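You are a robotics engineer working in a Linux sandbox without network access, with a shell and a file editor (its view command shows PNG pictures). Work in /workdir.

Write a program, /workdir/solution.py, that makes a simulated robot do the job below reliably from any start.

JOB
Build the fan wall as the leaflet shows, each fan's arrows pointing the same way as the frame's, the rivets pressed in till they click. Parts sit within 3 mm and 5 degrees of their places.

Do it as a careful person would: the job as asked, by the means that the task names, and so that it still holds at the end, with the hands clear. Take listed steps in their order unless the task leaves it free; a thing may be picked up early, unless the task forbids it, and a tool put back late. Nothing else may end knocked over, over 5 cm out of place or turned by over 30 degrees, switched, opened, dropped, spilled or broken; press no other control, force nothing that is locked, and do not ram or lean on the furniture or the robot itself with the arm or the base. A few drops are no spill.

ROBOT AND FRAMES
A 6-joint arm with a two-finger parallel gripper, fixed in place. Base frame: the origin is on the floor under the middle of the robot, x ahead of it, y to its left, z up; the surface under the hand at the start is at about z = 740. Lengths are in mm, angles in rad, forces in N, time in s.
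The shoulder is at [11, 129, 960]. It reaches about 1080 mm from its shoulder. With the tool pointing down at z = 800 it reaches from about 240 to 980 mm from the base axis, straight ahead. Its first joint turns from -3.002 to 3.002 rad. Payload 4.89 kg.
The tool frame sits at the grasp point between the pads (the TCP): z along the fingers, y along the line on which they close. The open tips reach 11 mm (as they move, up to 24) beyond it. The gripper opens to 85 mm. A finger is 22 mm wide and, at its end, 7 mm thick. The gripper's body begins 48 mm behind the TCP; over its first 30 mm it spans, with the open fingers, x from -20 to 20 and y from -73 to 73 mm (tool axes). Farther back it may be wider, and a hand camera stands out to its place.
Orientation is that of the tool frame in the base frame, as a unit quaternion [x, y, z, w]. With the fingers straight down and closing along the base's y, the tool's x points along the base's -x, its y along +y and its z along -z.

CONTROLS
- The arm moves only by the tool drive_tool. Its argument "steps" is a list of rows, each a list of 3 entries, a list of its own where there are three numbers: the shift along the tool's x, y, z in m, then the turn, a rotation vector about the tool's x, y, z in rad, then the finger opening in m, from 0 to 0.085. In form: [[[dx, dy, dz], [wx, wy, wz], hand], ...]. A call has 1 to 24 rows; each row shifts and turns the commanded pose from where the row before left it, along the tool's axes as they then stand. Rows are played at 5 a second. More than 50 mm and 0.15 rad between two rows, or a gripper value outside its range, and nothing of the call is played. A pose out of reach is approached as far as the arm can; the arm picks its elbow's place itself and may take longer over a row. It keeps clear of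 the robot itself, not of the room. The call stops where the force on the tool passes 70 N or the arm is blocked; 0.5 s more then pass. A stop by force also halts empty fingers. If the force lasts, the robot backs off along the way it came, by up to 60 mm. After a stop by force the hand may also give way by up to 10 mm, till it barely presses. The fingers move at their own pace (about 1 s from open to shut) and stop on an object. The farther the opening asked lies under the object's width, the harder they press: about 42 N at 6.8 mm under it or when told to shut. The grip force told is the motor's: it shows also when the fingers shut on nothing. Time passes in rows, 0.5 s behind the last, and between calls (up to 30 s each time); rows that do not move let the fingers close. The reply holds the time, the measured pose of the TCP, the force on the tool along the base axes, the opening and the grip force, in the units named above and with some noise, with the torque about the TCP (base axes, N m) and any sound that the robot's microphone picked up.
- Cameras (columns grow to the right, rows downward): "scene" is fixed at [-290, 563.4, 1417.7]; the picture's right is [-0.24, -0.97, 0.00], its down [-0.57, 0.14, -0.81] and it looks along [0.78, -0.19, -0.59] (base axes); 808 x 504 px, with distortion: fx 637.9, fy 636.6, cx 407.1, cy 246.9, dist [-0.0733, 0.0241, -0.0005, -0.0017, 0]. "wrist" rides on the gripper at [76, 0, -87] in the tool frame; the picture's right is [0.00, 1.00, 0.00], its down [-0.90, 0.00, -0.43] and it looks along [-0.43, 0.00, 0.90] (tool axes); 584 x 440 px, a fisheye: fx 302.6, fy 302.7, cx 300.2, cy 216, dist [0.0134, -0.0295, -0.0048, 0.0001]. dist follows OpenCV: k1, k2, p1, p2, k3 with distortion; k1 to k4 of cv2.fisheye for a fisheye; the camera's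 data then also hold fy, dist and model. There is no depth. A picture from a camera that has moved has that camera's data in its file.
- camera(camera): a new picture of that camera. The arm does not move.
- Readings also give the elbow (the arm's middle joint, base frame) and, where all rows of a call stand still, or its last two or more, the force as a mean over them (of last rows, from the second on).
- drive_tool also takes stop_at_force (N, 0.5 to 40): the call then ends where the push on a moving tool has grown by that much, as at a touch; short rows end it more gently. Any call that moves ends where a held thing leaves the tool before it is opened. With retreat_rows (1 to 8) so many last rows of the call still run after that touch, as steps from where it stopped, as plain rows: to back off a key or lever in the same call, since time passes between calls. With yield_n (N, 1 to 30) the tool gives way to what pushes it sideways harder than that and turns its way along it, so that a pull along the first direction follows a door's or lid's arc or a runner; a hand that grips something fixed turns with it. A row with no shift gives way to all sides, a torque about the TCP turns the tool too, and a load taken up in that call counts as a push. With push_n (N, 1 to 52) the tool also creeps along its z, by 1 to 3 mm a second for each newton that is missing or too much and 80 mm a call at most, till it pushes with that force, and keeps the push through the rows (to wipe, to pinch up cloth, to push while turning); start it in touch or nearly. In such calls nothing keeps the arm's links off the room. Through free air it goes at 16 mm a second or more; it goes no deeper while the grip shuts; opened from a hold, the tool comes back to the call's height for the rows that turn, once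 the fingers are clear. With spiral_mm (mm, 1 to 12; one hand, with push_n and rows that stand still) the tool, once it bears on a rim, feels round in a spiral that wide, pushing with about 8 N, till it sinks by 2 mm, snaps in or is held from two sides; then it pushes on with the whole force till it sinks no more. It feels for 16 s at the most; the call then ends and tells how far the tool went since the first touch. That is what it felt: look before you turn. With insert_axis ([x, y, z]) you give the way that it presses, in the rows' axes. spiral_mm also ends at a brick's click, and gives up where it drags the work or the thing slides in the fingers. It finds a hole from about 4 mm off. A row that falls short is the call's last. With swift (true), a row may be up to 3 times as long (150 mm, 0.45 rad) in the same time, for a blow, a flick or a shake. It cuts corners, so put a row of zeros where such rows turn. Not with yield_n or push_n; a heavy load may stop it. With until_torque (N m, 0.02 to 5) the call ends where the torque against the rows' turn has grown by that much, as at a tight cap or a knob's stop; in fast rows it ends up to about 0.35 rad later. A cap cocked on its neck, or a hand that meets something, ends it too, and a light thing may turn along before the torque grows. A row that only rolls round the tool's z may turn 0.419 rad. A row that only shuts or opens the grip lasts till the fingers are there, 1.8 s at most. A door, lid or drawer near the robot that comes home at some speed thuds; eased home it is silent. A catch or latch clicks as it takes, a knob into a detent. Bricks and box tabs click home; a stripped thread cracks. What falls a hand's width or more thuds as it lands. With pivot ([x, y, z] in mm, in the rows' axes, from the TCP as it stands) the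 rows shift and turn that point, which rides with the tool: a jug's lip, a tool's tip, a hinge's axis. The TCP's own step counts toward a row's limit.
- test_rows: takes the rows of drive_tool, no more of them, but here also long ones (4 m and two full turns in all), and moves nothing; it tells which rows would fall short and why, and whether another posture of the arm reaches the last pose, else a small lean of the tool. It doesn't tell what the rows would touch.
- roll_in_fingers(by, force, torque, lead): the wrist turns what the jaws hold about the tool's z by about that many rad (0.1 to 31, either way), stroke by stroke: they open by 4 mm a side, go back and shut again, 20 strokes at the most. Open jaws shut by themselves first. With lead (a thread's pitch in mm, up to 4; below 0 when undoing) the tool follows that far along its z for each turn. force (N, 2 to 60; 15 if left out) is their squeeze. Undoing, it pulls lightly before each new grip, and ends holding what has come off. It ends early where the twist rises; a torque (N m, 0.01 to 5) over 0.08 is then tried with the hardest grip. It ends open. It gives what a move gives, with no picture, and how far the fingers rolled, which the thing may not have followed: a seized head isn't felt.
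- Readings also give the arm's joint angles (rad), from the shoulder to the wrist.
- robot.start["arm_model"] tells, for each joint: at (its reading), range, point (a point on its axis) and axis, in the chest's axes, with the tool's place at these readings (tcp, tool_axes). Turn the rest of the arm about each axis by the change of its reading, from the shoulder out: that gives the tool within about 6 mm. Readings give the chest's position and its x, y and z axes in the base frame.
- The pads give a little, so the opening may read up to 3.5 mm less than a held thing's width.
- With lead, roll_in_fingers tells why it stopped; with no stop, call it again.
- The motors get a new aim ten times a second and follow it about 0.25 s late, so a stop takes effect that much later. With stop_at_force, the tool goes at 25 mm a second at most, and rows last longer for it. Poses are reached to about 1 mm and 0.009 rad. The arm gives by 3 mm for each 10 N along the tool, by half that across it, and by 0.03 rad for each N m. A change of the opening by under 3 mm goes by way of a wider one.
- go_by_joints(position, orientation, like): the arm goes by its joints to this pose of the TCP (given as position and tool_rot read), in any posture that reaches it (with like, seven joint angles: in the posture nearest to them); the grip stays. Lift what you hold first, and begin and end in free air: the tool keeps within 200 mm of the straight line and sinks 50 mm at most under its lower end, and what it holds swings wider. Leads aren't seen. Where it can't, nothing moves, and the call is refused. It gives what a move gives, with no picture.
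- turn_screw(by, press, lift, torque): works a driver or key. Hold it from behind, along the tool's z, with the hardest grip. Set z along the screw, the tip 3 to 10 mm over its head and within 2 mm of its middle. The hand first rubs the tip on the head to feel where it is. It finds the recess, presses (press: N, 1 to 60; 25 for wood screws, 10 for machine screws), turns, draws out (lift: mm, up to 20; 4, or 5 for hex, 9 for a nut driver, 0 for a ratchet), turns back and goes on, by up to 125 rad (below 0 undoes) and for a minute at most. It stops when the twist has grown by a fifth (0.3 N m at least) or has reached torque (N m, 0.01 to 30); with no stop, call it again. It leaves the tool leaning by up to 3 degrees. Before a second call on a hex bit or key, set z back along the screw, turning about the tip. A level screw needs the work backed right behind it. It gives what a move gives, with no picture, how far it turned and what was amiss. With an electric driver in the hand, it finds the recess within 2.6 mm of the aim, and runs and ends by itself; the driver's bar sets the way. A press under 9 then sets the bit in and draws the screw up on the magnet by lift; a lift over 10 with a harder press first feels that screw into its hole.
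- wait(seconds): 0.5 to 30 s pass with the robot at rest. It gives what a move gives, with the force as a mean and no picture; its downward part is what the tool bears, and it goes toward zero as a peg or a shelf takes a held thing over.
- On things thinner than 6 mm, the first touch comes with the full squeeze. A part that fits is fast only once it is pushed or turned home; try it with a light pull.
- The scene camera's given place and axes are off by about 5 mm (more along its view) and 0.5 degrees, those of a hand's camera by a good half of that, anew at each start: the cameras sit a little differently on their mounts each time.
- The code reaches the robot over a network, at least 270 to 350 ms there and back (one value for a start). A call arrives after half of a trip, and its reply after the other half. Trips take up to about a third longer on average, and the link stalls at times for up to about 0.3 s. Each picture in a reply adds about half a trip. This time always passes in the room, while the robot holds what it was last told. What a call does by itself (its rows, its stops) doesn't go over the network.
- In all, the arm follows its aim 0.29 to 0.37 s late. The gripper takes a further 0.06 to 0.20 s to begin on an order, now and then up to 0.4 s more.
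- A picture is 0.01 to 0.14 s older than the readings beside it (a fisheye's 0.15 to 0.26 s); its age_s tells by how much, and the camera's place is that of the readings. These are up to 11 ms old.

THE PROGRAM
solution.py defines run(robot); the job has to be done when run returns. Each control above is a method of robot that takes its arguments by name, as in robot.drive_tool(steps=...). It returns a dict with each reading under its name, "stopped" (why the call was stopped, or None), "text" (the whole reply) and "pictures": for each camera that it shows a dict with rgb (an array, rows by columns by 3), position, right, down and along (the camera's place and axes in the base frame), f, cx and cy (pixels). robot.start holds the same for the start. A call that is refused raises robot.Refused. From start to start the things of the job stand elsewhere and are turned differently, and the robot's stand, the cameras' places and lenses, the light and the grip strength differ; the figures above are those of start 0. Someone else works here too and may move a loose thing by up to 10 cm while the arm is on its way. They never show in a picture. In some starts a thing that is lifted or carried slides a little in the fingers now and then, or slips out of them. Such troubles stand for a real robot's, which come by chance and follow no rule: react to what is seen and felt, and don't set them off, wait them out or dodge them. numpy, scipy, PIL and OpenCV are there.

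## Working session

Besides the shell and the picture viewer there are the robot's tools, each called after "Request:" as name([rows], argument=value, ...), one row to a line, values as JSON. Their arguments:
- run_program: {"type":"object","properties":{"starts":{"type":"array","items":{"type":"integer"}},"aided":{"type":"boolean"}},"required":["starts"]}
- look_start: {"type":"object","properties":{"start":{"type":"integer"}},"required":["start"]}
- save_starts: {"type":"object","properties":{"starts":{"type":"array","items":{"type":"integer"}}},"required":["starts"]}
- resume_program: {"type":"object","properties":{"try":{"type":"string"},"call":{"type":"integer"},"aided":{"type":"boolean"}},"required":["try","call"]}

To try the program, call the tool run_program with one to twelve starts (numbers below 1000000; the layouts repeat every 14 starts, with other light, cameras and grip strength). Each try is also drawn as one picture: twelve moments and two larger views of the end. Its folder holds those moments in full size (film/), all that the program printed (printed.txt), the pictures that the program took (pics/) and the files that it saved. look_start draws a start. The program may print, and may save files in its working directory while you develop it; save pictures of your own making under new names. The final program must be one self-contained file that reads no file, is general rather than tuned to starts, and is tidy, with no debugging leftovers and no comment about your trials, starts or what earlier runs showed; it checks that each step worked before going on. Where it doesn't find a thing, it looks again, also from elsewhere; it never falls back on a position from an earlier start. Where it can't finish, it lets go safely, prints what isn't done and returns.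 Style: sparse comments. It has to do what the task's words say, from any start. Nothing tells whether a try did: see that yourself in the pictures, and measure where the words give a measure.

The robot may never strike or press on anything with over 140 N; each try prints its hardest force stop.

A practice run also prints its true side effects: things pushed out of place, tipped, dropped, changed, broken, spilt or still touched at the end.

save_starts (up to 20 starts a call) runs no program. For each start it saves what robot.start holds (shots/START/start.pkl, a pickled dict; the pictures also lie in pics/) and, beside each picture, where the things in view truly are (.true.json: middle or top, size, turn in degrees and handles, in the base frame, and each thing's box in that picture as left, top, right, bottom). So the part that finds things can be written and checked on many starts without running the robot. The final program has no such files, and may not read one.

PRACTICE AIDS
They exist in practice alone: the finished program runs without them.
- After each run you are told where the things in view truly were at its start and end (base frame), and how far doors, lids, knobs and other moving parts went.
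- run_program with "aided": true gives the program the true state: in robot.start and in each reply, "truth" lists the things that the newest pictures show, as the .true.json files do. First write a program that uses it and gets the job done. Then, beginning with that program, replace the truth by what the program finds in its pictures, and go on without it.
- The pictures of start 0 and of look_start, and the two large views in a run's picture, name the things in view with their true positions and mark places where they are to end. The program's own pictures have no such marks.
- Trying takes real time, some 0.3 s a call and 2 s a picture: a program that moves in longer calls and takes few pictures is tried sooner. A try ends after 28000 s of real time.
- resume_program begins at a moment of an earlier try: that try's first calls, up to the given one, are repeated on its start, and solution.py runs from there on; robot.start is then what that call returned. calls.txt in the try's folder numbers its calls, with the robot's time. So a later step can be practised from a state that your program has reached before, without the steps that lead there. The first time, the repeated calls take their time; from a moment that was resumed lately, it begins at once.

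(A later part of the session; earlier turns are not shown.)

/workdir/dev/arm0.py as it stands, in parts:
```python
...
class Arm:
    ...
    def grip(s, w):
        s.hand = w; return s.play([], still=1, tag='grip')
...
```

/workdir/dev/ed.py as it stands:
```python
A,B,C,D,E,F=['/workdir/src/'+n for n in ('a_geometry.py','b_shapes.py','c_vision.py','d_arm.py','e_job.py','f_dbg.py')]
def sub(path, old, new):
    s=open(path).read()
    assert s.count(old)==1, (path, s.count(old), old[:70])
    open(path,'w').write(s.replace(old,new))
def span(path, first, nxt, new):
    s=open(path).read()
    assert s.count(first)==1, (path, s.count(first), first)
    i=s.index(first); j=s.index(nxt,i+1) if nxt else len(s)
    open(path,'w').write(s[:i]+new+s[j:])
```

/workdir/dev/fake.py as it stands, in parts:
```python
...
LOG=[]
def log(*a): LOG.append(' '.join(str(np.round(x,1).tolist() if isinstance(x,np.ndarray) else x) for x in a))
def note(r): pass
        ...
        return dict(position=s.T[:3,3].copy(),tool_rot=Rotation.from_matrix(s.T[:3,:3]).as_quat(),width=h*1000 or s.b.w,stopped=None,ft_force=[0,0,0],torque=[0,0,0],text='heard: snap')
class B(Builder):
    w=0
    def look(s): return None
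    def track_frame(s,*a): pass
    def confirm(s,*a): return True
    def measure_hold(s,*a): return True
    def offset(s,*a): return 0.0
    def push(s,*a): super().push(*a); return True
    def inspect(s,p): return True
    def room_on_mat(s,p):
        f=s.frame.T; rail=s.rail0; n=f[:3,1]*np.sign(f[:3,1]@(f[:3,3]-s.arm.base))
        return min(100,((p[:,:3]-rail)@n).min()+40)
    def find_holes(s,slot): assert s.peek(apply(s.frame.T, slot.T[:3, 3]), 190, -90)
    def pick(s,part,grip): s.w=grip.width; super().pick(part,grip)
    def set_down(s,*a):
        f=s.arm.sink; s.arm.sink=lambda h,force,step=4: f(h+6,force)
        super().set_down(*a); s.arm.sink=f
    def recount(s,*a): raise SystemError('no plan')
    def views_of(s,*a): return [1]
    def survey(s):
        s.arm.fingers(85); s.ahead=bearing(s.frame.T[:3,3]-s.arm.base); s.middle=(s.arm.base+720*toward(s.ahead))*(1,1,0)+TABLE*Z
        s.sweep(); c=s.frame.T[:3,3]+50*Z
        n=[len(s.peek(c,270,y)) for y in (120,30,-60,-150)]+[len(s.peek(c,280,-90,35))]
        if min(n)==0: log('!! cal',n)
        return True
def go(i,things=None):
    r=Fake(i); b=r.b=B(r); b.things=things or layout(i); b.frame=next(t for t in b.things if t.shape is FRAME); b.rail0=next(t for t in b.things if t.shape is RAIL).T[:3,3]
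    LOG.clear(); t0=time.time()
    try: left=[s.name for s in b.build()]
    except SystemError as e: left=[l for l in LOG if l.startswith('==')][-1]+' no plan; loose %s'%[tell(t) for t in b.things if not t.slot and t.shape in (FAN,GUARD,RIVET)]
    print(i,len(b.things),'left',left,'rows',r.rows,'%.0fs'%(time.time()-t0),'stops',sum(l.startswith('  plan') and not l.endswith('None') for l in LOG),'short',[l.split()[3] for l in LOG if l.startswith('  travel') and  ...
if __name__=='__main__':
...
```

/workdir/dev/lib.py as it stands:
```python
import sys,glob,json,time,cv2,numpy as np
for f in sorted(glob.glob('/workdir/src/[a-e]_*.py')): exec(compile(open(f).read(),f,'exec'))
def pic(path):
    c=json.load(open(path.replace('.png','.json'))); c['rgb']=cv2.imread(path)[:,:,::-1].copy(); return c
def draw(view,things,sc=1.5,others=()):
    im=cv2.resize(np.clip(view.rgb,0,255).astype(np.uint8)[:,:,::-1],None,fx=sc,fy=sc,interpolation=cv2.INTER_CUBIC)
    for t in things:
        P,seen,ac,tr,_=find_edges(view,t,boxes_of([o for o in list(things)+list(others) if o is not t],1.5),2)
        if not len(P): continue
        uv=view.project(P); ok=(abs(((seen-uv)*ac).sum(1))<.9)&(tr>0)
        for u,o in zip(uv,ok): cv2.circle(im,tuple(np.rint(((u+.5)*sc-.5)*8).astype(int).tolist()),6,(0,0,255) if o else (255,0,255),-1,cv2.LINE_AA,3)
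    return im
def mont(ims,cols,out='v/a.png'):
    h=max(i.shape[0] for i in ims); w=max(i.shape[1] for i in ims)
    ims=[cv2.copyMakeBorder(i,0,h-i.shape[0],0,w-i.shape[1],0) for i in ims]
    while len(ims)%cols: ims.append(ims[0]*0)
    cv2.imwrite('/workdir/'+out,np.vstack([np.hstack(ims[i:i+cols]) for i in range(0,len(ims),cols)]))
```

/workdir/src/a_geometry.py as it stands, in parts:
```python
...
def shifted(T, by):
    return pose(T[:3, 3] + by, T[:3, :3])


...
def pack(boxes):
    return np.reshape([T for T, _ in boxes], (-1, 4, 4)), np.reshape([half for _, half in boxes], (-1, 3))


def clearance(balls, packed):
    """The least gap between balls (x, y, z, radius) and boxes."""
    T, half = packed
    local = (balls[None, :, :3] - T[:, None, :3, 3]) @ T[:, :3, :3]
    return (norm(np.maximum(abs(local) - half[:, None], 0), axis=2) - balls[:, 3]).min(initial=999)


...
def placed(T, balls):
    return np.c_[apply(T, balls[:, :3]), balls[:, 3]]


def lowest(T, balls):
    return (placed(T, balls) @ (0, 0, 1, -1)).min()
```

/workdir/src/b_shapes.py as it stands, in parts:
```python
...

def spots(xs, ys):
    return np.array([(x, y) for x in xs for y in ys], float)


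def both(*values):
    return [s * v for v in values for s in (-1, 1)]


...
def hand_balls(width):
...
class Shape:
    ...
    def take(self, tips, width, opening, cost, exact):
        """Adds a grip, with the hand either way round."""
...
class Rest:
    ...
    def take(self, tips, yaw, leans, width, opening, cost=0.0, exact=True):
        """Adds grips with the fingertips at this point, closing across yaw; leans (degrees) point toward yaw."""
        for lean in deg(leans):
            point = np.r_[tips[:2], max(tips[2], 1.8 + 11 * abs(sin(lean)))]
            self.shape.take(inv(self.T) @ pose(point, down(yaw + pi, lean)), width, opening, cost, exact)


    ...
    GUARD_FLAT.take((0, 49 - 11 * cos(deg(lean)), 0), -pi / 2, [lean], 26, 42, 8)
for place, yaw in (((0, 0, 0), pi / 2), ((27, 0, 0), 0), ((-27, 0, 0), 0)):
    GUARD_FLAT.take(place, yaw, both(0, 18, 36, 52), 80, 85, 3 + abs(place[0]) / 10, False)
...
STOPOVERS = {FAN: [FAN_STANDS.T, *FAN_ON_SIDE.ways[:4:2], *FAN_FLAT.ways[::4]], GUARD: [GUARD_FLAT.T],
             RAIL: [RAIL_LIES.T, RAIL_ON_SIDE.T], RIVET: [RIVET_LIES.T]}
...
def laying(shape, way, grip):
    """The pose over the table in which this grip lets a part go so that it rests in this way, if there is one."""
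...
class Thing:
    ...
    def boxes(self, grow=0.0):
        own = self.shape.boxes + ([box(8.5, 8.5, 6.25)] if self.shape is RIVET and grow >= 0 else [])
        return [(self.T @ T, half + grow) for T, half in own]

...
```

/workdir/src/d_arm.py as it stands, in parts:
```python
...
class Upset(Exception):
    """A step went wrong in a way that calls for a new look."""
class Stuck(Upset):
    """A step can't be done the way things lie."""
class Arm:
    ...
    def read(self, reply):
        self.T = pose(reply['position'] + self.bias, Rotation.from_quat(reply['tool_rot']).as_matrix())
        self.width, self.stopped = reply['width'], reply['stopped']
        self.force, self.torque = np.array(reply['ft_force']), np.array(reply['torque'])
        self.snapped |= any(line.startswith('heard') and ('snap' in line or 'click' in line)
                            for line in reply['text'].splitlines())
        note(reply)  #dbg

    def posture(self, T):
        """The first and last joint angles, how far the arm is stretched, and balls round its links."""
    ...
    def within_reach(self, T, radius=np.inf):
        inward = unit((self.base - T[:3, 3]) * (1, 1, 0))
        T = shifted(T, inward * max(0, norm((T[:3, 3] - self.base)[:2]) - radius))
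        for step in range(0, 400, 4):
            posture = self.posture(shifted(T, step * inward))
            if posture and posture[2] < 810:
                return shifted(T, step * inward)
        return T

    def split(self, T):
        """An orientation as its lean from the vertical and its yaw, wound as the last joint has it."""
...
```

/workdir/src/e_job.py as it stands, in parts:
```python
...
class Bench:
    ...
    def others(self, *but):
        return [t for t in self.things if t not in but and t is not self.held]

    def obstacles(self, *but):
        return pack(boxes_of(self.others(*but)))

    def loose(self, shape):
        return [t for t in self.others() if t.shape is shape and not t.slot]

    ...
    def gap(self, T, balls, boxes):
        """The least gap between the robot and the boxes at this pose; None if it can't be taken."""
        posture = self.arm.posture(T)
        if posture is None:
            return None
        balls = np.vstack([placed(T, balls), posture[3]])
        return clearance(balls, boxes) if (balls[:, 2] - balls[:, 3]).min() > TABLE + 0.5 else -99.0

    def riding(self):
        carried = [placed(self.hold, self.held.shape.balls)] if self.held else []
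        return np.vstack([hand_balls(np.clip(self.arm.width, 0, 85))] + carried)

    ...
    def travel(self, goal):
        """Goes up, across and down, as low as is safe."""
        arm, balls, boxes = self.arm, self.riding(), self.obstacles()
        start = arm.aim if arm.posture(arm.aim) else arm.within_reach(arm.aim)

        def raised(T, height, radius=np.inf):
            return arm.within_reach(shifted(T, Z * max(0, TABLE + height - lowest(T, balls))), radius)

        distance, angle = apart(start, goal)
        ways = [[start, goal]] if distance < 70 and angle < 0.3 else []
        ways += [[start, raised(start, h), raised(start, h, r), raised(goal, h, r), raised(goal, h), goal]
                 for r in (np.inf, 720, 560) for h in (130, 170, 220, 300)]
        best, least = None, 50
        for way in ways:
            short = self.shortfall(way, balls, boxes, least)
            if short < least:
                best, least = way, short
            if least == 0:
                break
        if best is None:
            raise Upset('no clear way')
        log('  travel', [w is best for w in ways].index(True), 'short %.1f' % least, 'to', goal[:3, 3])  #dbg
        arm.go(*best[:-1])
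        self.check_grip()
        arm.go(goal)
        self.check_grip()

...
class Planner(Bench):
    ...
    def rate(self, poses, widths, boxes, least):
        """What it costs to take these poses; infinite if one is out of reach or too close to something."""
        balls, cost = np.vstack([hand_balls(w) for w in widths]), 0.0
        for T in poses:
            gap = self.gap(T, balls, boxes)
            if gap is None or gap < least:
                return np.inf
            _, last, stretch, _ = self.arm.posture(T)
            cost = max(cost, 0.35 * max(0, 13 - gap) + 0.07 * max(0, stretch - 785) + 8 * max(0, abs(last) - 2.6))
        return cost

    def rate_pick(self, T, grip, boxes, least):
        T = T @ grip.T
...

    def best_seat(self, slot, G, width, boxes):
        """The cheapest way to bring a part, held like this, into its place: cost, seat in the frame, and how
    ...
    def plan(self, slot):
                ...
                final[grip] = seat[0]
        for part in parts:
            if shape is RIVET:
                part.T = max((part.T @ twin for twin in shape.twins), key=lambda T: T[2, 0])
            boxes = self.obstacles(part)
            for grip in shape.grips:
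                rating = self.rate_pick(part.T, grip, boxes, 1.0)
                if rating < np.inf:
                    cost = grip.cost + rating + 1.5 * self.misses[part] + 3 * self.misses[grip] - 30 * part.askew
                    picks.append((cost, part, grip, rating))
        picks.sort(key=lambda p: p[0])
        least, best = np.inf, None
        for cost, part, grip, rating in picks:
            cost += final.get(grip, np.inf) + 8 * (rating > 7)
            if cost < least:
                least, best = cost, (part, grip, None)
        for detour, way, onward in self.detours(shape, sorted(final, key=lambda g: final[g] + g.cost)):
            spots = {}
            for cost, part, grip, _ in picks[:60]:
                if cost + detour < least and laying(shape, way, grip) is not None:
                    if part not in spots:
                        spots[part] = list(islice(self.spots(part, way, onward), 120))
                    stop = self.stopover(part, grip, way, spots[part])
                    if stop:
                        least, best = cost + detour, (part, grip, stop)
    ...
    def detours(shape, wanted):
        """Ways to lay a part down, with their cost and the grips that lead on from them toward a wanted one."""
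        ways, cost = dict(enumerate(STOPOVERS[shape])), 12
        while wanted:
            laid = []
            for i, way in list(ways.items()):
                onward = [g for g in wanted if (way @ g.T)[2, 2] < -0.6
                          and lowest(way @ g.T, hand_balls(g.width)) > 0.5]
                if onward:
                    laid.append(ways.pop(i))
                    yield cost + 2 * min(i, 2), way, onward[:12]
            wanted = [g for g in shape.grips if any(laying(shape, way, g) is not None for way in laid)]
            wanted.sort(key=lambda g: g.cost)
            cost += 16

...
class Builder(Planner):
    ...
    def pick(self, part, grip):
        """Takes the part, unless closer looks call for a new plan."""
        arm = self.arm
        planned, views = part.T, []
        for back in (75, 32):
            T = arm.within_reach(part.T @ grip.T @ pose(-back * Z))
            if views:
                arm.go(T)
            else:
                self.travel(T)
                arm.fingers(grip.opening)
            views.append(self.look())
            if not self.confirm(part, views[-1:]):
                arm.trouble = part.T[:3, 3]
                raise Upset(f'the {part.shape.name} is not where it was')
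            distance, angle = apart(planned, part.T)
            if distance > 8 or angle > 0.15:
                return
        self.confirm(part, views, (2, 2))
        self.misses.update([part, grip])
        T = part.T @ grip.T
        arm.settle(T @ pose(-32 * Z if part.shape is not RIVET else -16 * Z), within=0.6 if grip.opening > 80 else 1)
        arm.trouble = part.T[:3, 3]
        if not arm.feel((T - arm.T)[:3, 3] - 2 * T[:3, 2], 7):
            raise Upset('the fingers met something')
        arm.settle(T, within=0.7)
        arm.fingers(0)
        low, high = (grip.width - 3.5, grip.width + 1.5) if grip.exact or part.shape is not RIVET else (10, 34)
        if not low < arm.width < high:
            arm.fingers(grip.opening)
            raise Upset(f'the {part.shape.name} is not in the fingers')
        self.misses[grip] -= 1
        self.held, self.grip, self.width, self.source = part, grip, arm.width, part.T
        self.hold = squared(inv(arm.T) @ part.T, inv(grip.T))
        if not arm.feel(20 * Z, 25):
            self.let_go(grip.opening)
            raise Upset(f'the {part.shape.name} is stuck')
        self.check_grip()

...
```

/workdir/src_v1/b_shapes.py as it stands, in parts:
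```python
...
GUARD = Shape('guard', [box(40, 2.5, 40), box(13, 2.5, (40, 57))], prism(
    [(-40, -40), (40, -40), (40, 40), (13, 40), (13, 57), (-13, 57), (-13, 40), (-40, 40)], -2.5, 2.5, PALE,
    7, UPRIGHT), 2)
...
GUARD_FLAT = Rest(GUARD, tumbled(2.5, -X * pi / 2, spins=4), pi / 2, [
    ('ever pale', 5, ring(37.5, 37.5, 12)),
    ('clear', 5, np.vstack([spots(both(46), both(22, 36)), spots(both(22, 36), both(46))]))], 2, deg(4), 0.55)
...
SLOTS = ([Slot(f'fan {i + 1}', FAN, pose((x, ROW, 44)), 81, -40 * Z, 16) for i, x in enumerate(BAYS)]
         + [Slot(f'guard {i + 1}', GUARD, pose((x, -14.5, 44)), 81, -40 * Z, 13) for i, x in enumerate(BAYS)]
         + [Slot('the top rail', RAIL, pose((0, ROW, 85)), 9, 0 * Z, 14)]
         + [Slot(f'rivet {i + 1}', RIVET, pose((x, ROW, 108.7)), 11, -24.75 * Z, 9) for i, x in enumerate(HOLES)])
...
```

```bash
cd /workdir; sed -i "s/^def log(\*a): LOG/print_=print\ndef print(*a,**k): len(a)==2 and a[0] in [s.name for s in SLOTS] or print_(*a,**k)\ndef log(*a): LOG/; s/^    LOG.clear(); t0/    go.b=b; LOG.clear(); t0/" dev/fake.py; cat > /tmp/g.py <<'E'
import sys; sys.argv=['x',sys.argv[1],'tumble']
exec(open('/workdir/dev/fake.py').read())
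b=go.b; print([l for l in LOG if l.split()[0] in ('plan','!!')][-4:])
part=b.loose(GUARD)[0]; slot=SLOTS[5]; boxes=b.obstacles(part)
for g in GUARD.grips:
    if g.width==26:
        T=b.frame.T@slot.T@g.T; r=[]
        for short in (0,12):
            P=shifted(T,short*Z); po=b.arm.posture(P); r.append((po and round(po[1],2),po and round(po[2]),po and round(b.gap(P,np.vstack([hand_balls(26),hand_balls(39)]),boxes),1)))
        print(T[:3,2].round(2),'cam up %.1f'%T[2,0],r,b.best_seat(slot,g.T,26,boxes) is not None,'pick',round(b.rate_pick(part.T,g,boxes,1),1),'low %.1f'%lowest(GUARD_FLAT.T@g.T,hand_balls(26)))
E
python /tmp/g.py 0; python /tmp/g.py 13
```

```text
   fan 9 3   guard 10 0   top rail 11 1   rivet 12 00 14 left == guard 3 no plan; loose ['guard [660. 306. 742.]', 'rivet [540. 250. 746.]', 'rivet [567. 183. 748.]', 'rivet [726. 408. 748.]', 'rivet [902. 371. 748.]'] rows 816 3s stops 1 short [] ['!! no guard can be taken']

['  plan fan [305. 622. 780.] w 38 cost 0.0 z [0.0, 0.0, -1.0] None', '  plan guard [766. 228. 786.] w 5 cost 0.0 z [0.0, 0.0, -1.0] None', '  plan guard [782. 270. 786.] w 5 cost 0.0 z [0.0, 0.0, -1.0] None', '!! no guard can be taken']
[ 0.55  0.61 -0.57] cam up -0.8 [(np.float64(-0.35), 345, np.float64(10.7)), (np.float64(-0.35), 343, np.float64(16.8))] True pick inf low 3.2
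[ 0.55  0.61 -0.57] cam up 0.8 [(np.float64(2.79), 345, np.float64(10.7)), (np.float64(2.79), 343, np.float64(16.8))] True pick inf low 3.2
[-0.55 -0.61 -0.57] cam up -0.8 [(None, None, None), (None, None, None)] True pick inf low -304.8
[-0.55 -0.61 -0.57] cam up 0.8 [(np.float64(-0.16), 802, np.float64(-3.5)), (np.float64(-0.16), 804, np.float64(4.4))] True pick inf low -304.8
[ 0.47  0.53 -0.71] cam up -0.7 [(np.float64(-0.39), 357, np.float64(11.3)), (np.float64(-0.39), 357, np.float64(18.6))] True pick inf low 3.2
[ 0.47  0.53 -0.71] cam up 0.7 [(np.float64(2.75), 357, np.float64(11.3)), (np.float64(2.75), 357, np.float64(18.6))] True pick inf low 3.2
[-0.47 -0.53 -0.71] cam up -0.7 [(np.float64(2.94), 764, np.float64(-3.5)), (np.float64(2.94), 766, np.float64(6.9))] True pick inf low -272.2
[-0.47 -0.53 -0.71] cam up 0.7 [(np.float64(-0.2), 764, np.float64(-3.5)), (np.float64(-0.2), 766, np.float64(6.9))] True pick inf low -272.2
[ 0.41  0.46 -0.79] cam up -0.6 [(np.float64(-0.41), 374, np.float64(11.6)), (np.float64(-0.41), 375, np.float64(20.1))] True pick inf low 3.2
[ 0.41  0.46 -0.79] cam up 0.6 [(np.float64(2.73), 374, np.float64(11.6)), (np.float64(2.73), 375, np.float64(20.1))] True pick inf low -11.2
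[-0.41 -0.46 -0.79] cam up -0.6 [(np.float64(2.91), 736, np.float64(-3.1)), (np.float64(2.91), 738, np.float64(8.9))] True pick inf low -245.4
[-0.41 -0.46 -0.79] cam up 0.6 [(np.float64(-0.23), 736, np.float64(-3.1)), (np.float64(-0.23), 738, np.float64(8.9))] True pick inf low -245.4
   fan 9 5   guard 10 0   top rail 11 0   rivet 12 013 15 left ['guard 3', 'the top rail', 'rivet 1', 'rivet 2', 'rivet 3', 'rivet 4'] rows 1475 11s stops 14 short [] []

['  plan guard [821. 223. 742.] w 80 cost 3.0 z [0.0, 0.0, -1.0] [821.3, 222.8, 742.5]', '  plan guard [821. 223. 742.] w 80 cost 3.0 z [0.0, 0.0, -1.0] [821.3, 222.8, 742.5]', '  plan guard [821. 223. 742.] w 80 cost 3.0 z [0.0, 0.0, -1.0] [821.3, 222.8, 742.5]', '  plan guard [821. 223. 742.] w 80 cost 3.0 z [0.0, 0.0, -1.0] [821.3, 222.8, 742.5]']
[-0.42 -0.7  -0.57] cam up -0.8 [(None, None, None), (None, None, None)] True pick 2.6 low 3.2
[-0.42 -0.7  -0.57] cam up 0.8 [(None, None, None), (None, None, None)] True pick 4.4 low 3.2
[ 0.42  0.7  -0.57] cam up -0.8 [(np.float64(-0.18), 395, np.float64(-3.5)), (np.float64(-0.18), 393, np.float64(4.4))] True pick inf low -304.8
[ 0.42  0.7  -0.57] cam up 0.8 [(np.float64(2.96), 395, np.float64(-3.5)), (np.float64(2.96), 393, np.float64(4.4))] True pick inf low -304.8
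[-0.36 -0.61 -0.71] cam up -0.7 [(None, None, None), (None, None, None)] True pick inf low 3.2
[-0.36 -0.61 -0.71] cam up 0.7 [(None, None, None), (None, None, None)] True pick inf low 3.2
[ 0.36  0.61 -0.71] cam up -0.7 [(np.float64(-0.21), 406, np.float64(-3.5)), (np.float64(-0.21), 406, np.float64(6.9))] True pick inf low -272.2
[ 0.36  0.61 -0.71] cam up 0.7 [(np.float64(2.94), 406, np.float64(-3.5)), (np.float64(2.94), 406, np.float64(6.9))] True pick inf low -272.2
[-0.32 -0.53 -0.79] cam up -0.6 [(None, None, None), (None, None, None)] True pick inf low 3.2
[-0.32 -0.53 -0.79] cam up 0.6 [(np.float64(-0.13), 785, np.float64(11.6)), (np.float64(-0.13), 788, np.float64(20.1))] True pick inf low -11.2
[ 0.32  0.53 -0.79] cam up -0.6 [(np.float64(-0.22), 423, np.float64(-3.1)), (np.float64(-0.22), 423, np.float64(8.9))] True pick inf low -245.4
[ 0.32  0.53 -0.79] cam up 0.6 [(np.float64(2.92), 423, np.float64(-3.1)), (np.float64(2.92), 423, np.float64(8.9))] True pick inf low -245.4
```

```bash
cd /workdir; cat > /tmp/e.py <<'EOF'
exec(open('/workdir/dev/ed.py').read())
sub(E,"self.detours(shape, sorted(final, key=lambda g: final[g] + g.cost)):","self.detours(shape, {g: g.cost + cost for g, cost in final.items()}):")
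span(E,'''        """Ways to lay a part down, with''',"    def spots(",'''        """Ways to lay a part down, each with the cost of going on from there and the grips to go on with."""
        ways = dict(enumerate(STOPOVERS[shape]))
        while wanted:
            further = {}
            for i, way in list(ways.items()):
                onward = [g for g in sorted(wanted, key=wanted.get) if (way @ g.T)[2, 2] < -0.6
                          and lowest(way @ g.T, hand_balls(g.width)) > 0.5]
                if onward:
                    cost = 12 + 2 * min(i, 2) + wanted[onward[0]]
                    yield cost, ways.pop(i), [g for g in onward[:12] if wanted[g] < wanted[onward[0]] + 5]
                    for g in shape.grips:
                        if laying(shape, way, g) is not None:
                            further[g] = min(further.get(g, np.inf), cost + g.cost)
            wanted = further

''')
sub(B,"for place, yaw in (((0, 0, 0), pi / 2)","GUARD_FLAT.take((0, 52, 0), -pi / 2, both(0, 18), 26, 42, 5, False)\nfor place, yaw in (((0, 0, 0), pi / 2)")
EOF
python /tmp/e.py; cat > /tmp/g.py <<'E'
import sys; sys.argv=['x',sys.argv[1],'tumble']
src=open('/workdir/dev/fake.py').read().replace("class B(Builder):","""class B(Builder):
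    def travel(s,goal):
        try: super().travel(goal)
        except Upset:
            arm=s.arm; balls,boxes=s.riding(),s.obstacles()
            print_('NOWAY',LOG[-1][:100],'held',bool(s.held))
            for n,T in (('start',arm.aim),('goal',goal)):
                for h in (0,30,60,100,150):
                    P=arm.within_reach(shifted(T,h*Z)); po=arm.posture(P); print_(n,h,P[:3,3].round(),P[:3,2].round(2),po and np.round(po[:3],2),s.gap(P,balls,boxes))
            raise SystemError
""")
exec(src)
E
for i in 6 8 12; do python /tmp/g.py $i | cut -c1-200; done
```

```text
   fan 8 4   guard 10 1   top rail 11 1   rivet 12 0NOWAY   plan fan [257. 506. 759.] w 80 cost 3.2 z [0.4, 0.6, -0.7] [292.3, 575.7, 780.0] held False
start 0 [538. 490. 872.] [ 0.  0. -1.] [  0.6    1.39 591.94] 30.669470311992058
start 30 [538. 490. 902.] [ 0.  0. -1.] [6.0000e-01 1.3900e+00 6.0047e+02] 59.735440393570144
start 60 [538. 490. 932.] [ 0.  0. -1.] [6.0000e-01 1.3900e+00 6.1035e+02] 89.39719585214692
start 100 [538. 490. 972.] [ 0.  0. -1.] [6.0000e-01 1.3900e+00 6.2553e+02] 129.18300480627997
start 150 [ 538.  490. 1022.] [ 0.  0. -1.] [6.0000e-01 1.3900e+00 6.4748e+02] 179.04696169331956
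goal 0 [226. 453. 820.] [ 0.35  0.61 -0.71] None None
goal 30 [226. 453. 850.] [ 0.35  0.61 -0.71] None None
goal 60 [226. 453. 880.] [ 0.35  0.61 -0.71] None None
goal 100 [226. 453. 920.] [ 0.35  0.61 -0.71] None None
goal 150 [226. 453. 970.] [ 0.35  0.61 -0.71] None None
6 15 left == fan 3 no plan; loose ['fan [257. 506. 759.]', 'guard [774.  86. 742.]', 'guard [736. 271. 786.]', 'guard [771. 299. 786.]', 'rivet [603. 129. 746.]', 'rivet [907. 292. 748.]', 'rivet [876

   fan 9 1   guard 10 2   top rail 11 1   rivet 12 0NOWAY == guard 3 held True
start 0 [801. 174. 787.] [-0.13 -0.56 -0.82] [ 2.200e-01 -1.040e+00  7.279e+02] 40.97496349835453
start 30 [801. 174. 817.] [-0.13 -0.56 -0.82] [ 2.2000e-01 -1.0400e+00  7.3079e+02] 56.41740118698181
start 60 [801. 174. 847.] [-0.13 -0.56 -0.82] [ 2.2000e-01 -1.0400e+00  7.3489e+02] 77.393705163689
start 100 [801. 174. 887.] [-0.13 -0.56 -0.82] [ 2.2000e-01 -1.0400e+00  7.4221e+02] 111.8036718905189
start 150 [801. 174. 937.] [-0.13 -0.56 -0.82] [ 2.2000e-01 -1.0400e+00  7.5424e+02] 158.49141595515758
goal 0 [389. 342. 951.] [ 0.62  0.54 -0.57] None None
goal 30 [389. 342. 981.] [ 0.62  0.54 -0.57] None None
goal 60 [ 389.  342. 1011.] [ 0.62  0.54 -0.57] None None
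goal 100 [ 389.  342. 1051.] [ 0.62  0.54 -0.57] None None
goal 150 [ 389.  342. 1101.] [ 0.62  0.54 -0.57] None None
8 15 left == guard 3 no plan; loose ['guard [788. 122. 742.]', 'rivet [548. 298. 746.]', 'rivet [626. 369. 748.]', 'rivet [472. 190. 748.]', 'rivet [507. 144. 748.]'] rows 823 3s stops 1 short [] []

   fan 9 1   guard 10 2   top rail 11 0   rivet 12 0NOWAY   plan fan [273. 532. 780.] w 38 cost 1.5 z [0.2, 0.7, -0.7] [287.8, 571.7, 780.0] held False
start 0 [509. 600. 871.] [ 0.16 -0.14 -0.98] [  0.82   1.53 659.33] 28.665822178778363
start 30 [509. 600. 901.] [ 0.16 -0.14 -0.98] [  0.82   1.53 666.67] 57.636279910365495
start 60 [509. 600. 931.] [ 0.16 -0.14 -0.98] [  0.82   1.53 675.26] 87.27802226376343
start 100 [509. 600. 971.] [ 0.16 -0.14 -0.98] [  0.82   1.53 688.59] 127.05518168923575
start 150 [ 509.  600. 1021.] [ 0.16 -0.14 -0.98] [  0.82   1.53 708.08] 176.91525196237052
goal 0 [248. 456. 859.] [ 0.22  0.67 -0.71] None None
goal 30 [248. 456. 889.] [ 0.22  0.67 -0.71] None None
goal 60 [248. 456. 919.] [ 0.22  0.67 -0.71] None None
goal 100 [248. 456. 959.] [ 0.22  0.67 -0.71] None None
goal 150 [ 248.  456. 1009.] [ 0.22  0.67 -0.71] None None
12 15 left == fan 3 no plan; loose ['fan [273. 532. 780.]', 'guard [637. 336. 742.]', 'guard [811. 312. 786.]', 'guard [840. 347. 786.]', 'rivet [382. 551. 746.]', 'rivet [762. 231. 748.]', 'rivet [96
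```

```bash
cd /workdir; cat > /tmp/e.py <<'EOF'
exec(open('/workdir/dev/ed.py').read())
sub(D,"        for step in range(0, 400, 4):\n","        for step in both(*range(0, 400, 4)):\n")
sub(E,"            cost = max(cost, 0.35 * max(0, 13 - gap) + 0.07 * max(0, stretch - 785) + 8 * max(0, abs(last) - 2.6))",
"            strain = 0.07 * max(0, stretch - 785, 330 - stretch) + 8 * max(0, abs(last) - 2.6)\n            cost = max(cost, 0.35 * max(0, 13 - gap) + strain)")
sub(E,"            raise Upset('no clear way')","            raise Stuck('no clear way')")
sub(E,"        self.misses.update([part, grip])\n","")
sub(E,"        planned, views = part.T, []\n","        planned, views = part.T, []\n        self.misses[part] += 1\n        self.misses[part, grip] += 1\n")
sub(E,"        self.misses[grip] -= 1\n","        self.misses[part, grip] -= 1\n")
sub(E,"            if distance > 8 or angle > 0.15:\n","            if distance > 8 or angle > 0.15:\n                self.misses[part, grip] -= 1\n")
sub(E,"                    cost = grip.cost + rating + 1.5 * self.misses[part] + 3 * self.misses[grip] - 30 * part.askew\n                    picks.append((cost, part, grip, rating))",
"                    cost = grip.cost + rating + self.misses[part] + 4 * self.misses[part, grip]\n                    picks.append((cost - 40 * part.askew, part, grip, rating))")
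EOF
python /tmp/e.py; sed -i "s/print(i,len(b.things),'left',left,/print(i,'left',left[:1] if isinstance(left,list) else left[:75],/" dev/fake.py;  (timeout 550 python dev/fake.py 0,1,2,3,4,5,6 tumble 2>&1 | grep -v '^$' | cut -c1-300 > /tmp/t1 &  timeout 550 python dev/fake.py 7,8,9,10,11,12,13 tumble 2>&1 | grep -v '^$' | cut -c1-300 > /tmp/t2; wait); cat /tmp/t1 /tmp/t2
```

```text
   fan 9 3   guard 10 0   top rail 11 1   rivet 12 00 left == guard 3 no plan; loose ['guard [660. 306. 742.]', 'rivet [540. 250. 746. rows 816 3s stops 1 short [] ['!! no guard can be taken']
   fan 8 4   guard 10 0   top rail 11 0   rivet 12 01 left == guard 3 no plan; loose ['guard [391. 328. 742.]', 'rivet [750. 431. 746. rows 875 3s stops 2 short [] ['!! no guard can be taken']
   fan 9 1   guard 10 1   top rail 11 1   rivet 12 02 left == guard 3 no plan; loose ['guard [499. 141. 742.]', 'rivet [618. 113. 746. rows 807 3s stops 1 short [] ['!! no guard can be taken']
   fan 9 0   guard 10 2   top rail 11 0   rivet 12 03 left == fan 3 no plan; loose ['fan [489. 728. 780.]', 'guard [634.  86. 742.]',  rows 379 2s stops 0 short [] ['!! no fan can be taken']
   fan 9 5   guard 10 1   top rail 11 1   rivet 12 04 left [] rows 1966 12s stops 6 short [] []
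   fan 9 4   guard 10 0   top rail 11 0   rivet 12 05 left [] rows 1880 11s stops 4 short [] []
   fan 8 4   guard 10 1   top rail 11 1   rivet 12 06 left [] rows 1845 9s stops 4 short [] []
   fan 9 3   guard 10 0   top rail 11 0   rivet 12 07 left == guard 3 no plan; loose ['guard [701. 523. 742.]', 'rivet [514. 225. 746. rows 871 3s stops 2 short [] ['!! no guard can be taken']
   fan 9 1   guard 10 2   top rail 11 1   rivet 12 08 left == the top rail no plan; loose ['rivet [548. 298. 746.]', 'rivet [626. 369. rows 896 3s stops 1 short [] ['!! no clear way', '!! no top rail can be taken']
   fan 8 6   guard 10 2   top rail 11 1   rivet 12 09 left == the top rail no plan; loose ['rivet [693. 436. 746.]', 'rivet [656.  84. rows 1035 5s stops 2 short [] ['!! no top rail can be taken']
   fan 9 5   guard 10 3   top rail 11 1   rivet 12 010 left == guard 3 no plan; loose ['guard [482. 193. 742.]', 'rivet [633. 142. 746. rows 876 4s stops 2 short [] ['!! no guard can be taken']
   fan 8 1   guard 10 1   top rail 11 1   rivet 12 011 left [] rows 2019 12s stops 6 short [] []
   fan 9 1   guard 10 2   top rail 11 0   rivet 12 012 left [] rows 1948 11s stops 5 short [] []
   fan 9 5   guard 10 0   top rail 11 0   rivet 12 013 left [] rows 1919 13s stops 5 short [] []
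```

```bash
cd /workdir; cat > /tmp/g.py <<'E'
import sys; sys.argv=['x',sys.argv[1],'tumble']
exec(open('/workdir/dev/fake.py').read())
b=go.b; slot=[s for s in SLOTS if not any(t.slot is s for t in b.things)][0]; shape=slot.shape
part=b.loose(shape)[0]; boxes=b.obstacles(part)
print(' part',part.T[:3,3].round(),'near',sorted((round(clearance(placed(part.T,shape.balls),pack(t.boxes()))),t.shape.name) for t in b.others(part))[:3])
picks=[g for g in shape.grips if b.rate_pick(part.T,g,boxes,1)<99]
print(' picks',[(round(g.width),round((part.T@g.T)[2,2],2)) for g in picks][:14])
final={g:g.cost+b.best_seat(slot,g.T,g.width,boxes)[0] for g in shape.grips if g.exact and b.best_seat(slot,g.T,g.width,boxes)}
for c,way,on in b.detours(shape,final):
    print(' detour',round(c),len(on),'lay',sum(laying(shape,way,g) is not None for g in picks),'spots',len(list(islice(b.spots(part,way,on),120))),len(list(islice(b.spots(part,way),120))),[round((way@g.T)[2,2],2) for g in on])
E
for i in 0 1 3 8 9; do python /tmp/g.py $i | grep '^ [a-z]'| cut -c1-250; done
```

```text
 part [660. 306. 742.] near [(11, 'frame'), (35, 'rack'), (38, 'holder')]
 picks [(80, np.float64(-0.95)), (80, np.float64(-0.95)), (80, np.float64(-0.81)), (80, np.float64(-0.62)), (80, np.float64(-1.0)), (80, np.float64(-1.0)), (80, np.float64(-0.95)), (80, np.float64(-0.95)), (80, np.float64(-0.95)), (80, np.float64(-0.
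 detour 20 5 lay 15 spots 0 0 [np.float64(-0.62), np.float64(-0.71), np.float64(-0.82), np.float64(-0.71), np.float64(-0.82)]
 part [391. 328. 742.] near [(87, 'top rail'), (147, 'holder'), (149, 'frame')]
 picks [(26, np.float64(-1.0)), (26, np.float64(-0.95)), (80, np.float64(-1.0)), (80, np.float64(-0.95)), (80, np.float64(-0.95)), (80, np.float64(-0.81)), (80, np.float64(-0.62)), (80, np.float64(-1.0)), (80, np.float64(-1.0)), (80, np.float64(-0.95
 detour 30 3 lay 31 spots 0 0 [np.float64(-0.62), np.float64(-0.71), np.float64(-0.71)]
 part [489. 728. 780.] near [(26, 'frame'), (59, 'fan'), (91, 'leaflet')]
 picks [(38, np.float64(-0.87)), (38, np.float64(-0.87)), (38, np.float64(-0.97)), (38, np.float64(-0.97)), (38, np.float64(-1.0)), (38, np.float64(-1.0)), (38, np.float64(-0.97)), (38, np.float64(-0.97)), (80, np.float64(-1.0)), (80, np.float64(-1.0
 detour 12 10 lay 0 spots 120 120 [np.float64(-1.0), np.float64(-1.0), np.float64(-0.98), np.float64(-0.98), np.float64(-0.98), np.float64(-0.98), np.float64(-0.91), np.float64(-0.91), np.float64(-0.91), np.float64(-0.91)]
 detour 30 1 lay 16 spots 0 120 [np.float64(-0.71)]
 detour 32 1 lay 0 spots 0 120 [np.float64(-0.71)]
 detour 31 2 lay 0 spots 120 120 [np.float64(-0.71), np.float64(-0.71)]
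 detour 31 2 lay 0 spots 120 120 [np.float64(-0.71), np.float64(-0.71)]
 part [328. 409. 755.] near [(38, 'frame'), (76, 'rivet'), (81, 'guard')]
 picks [(54, np.float64(-0.97)), (54, np.float64(-1.0)), (54, np.float64(-1.0)), (54, np.float64(-0.97)), (54, np.float64(-0.97))]
 detour 15 10 lay 0 spots 0 0 [np.float64(-1.0), np.float64(-1.0), np.float64(-0.98), np.float64(-0.98), np.float64(-0.98), np.float64(-0.98), np.float64(-0.91), np.float64(-0.91), np.float64(-0.91), np.float64(-0.91)]
 detour 32 2 lay 5 spots 0 3 [np.float64(-0.71), np.float64(-0.71)]
 part [416. 397. 755.] near [(46, 'frame'), (86, 'holder'), (91, 'guard')]
 picks [(54, np.float64(-0.97)), (54, np.float64(-1.0)), (54, np.float64(-0.97)), (54, np.float64(-0.87))]
 detour 15 10 lay 0 spots 6 6 [np.float64(-1.0), np.float64(-1.0), np.float64(-0.98), np.float64(-0.98), np.float64(-0.98), np.float64(-0.98), np.float64(-0.91), np.float64(-0.91), np.float64(-0.91), np.float64(-0.91)]
 detour 32 2 lay 4 spots 0 7 [np.float64(-0.71), np.float64(-0.71)]
```

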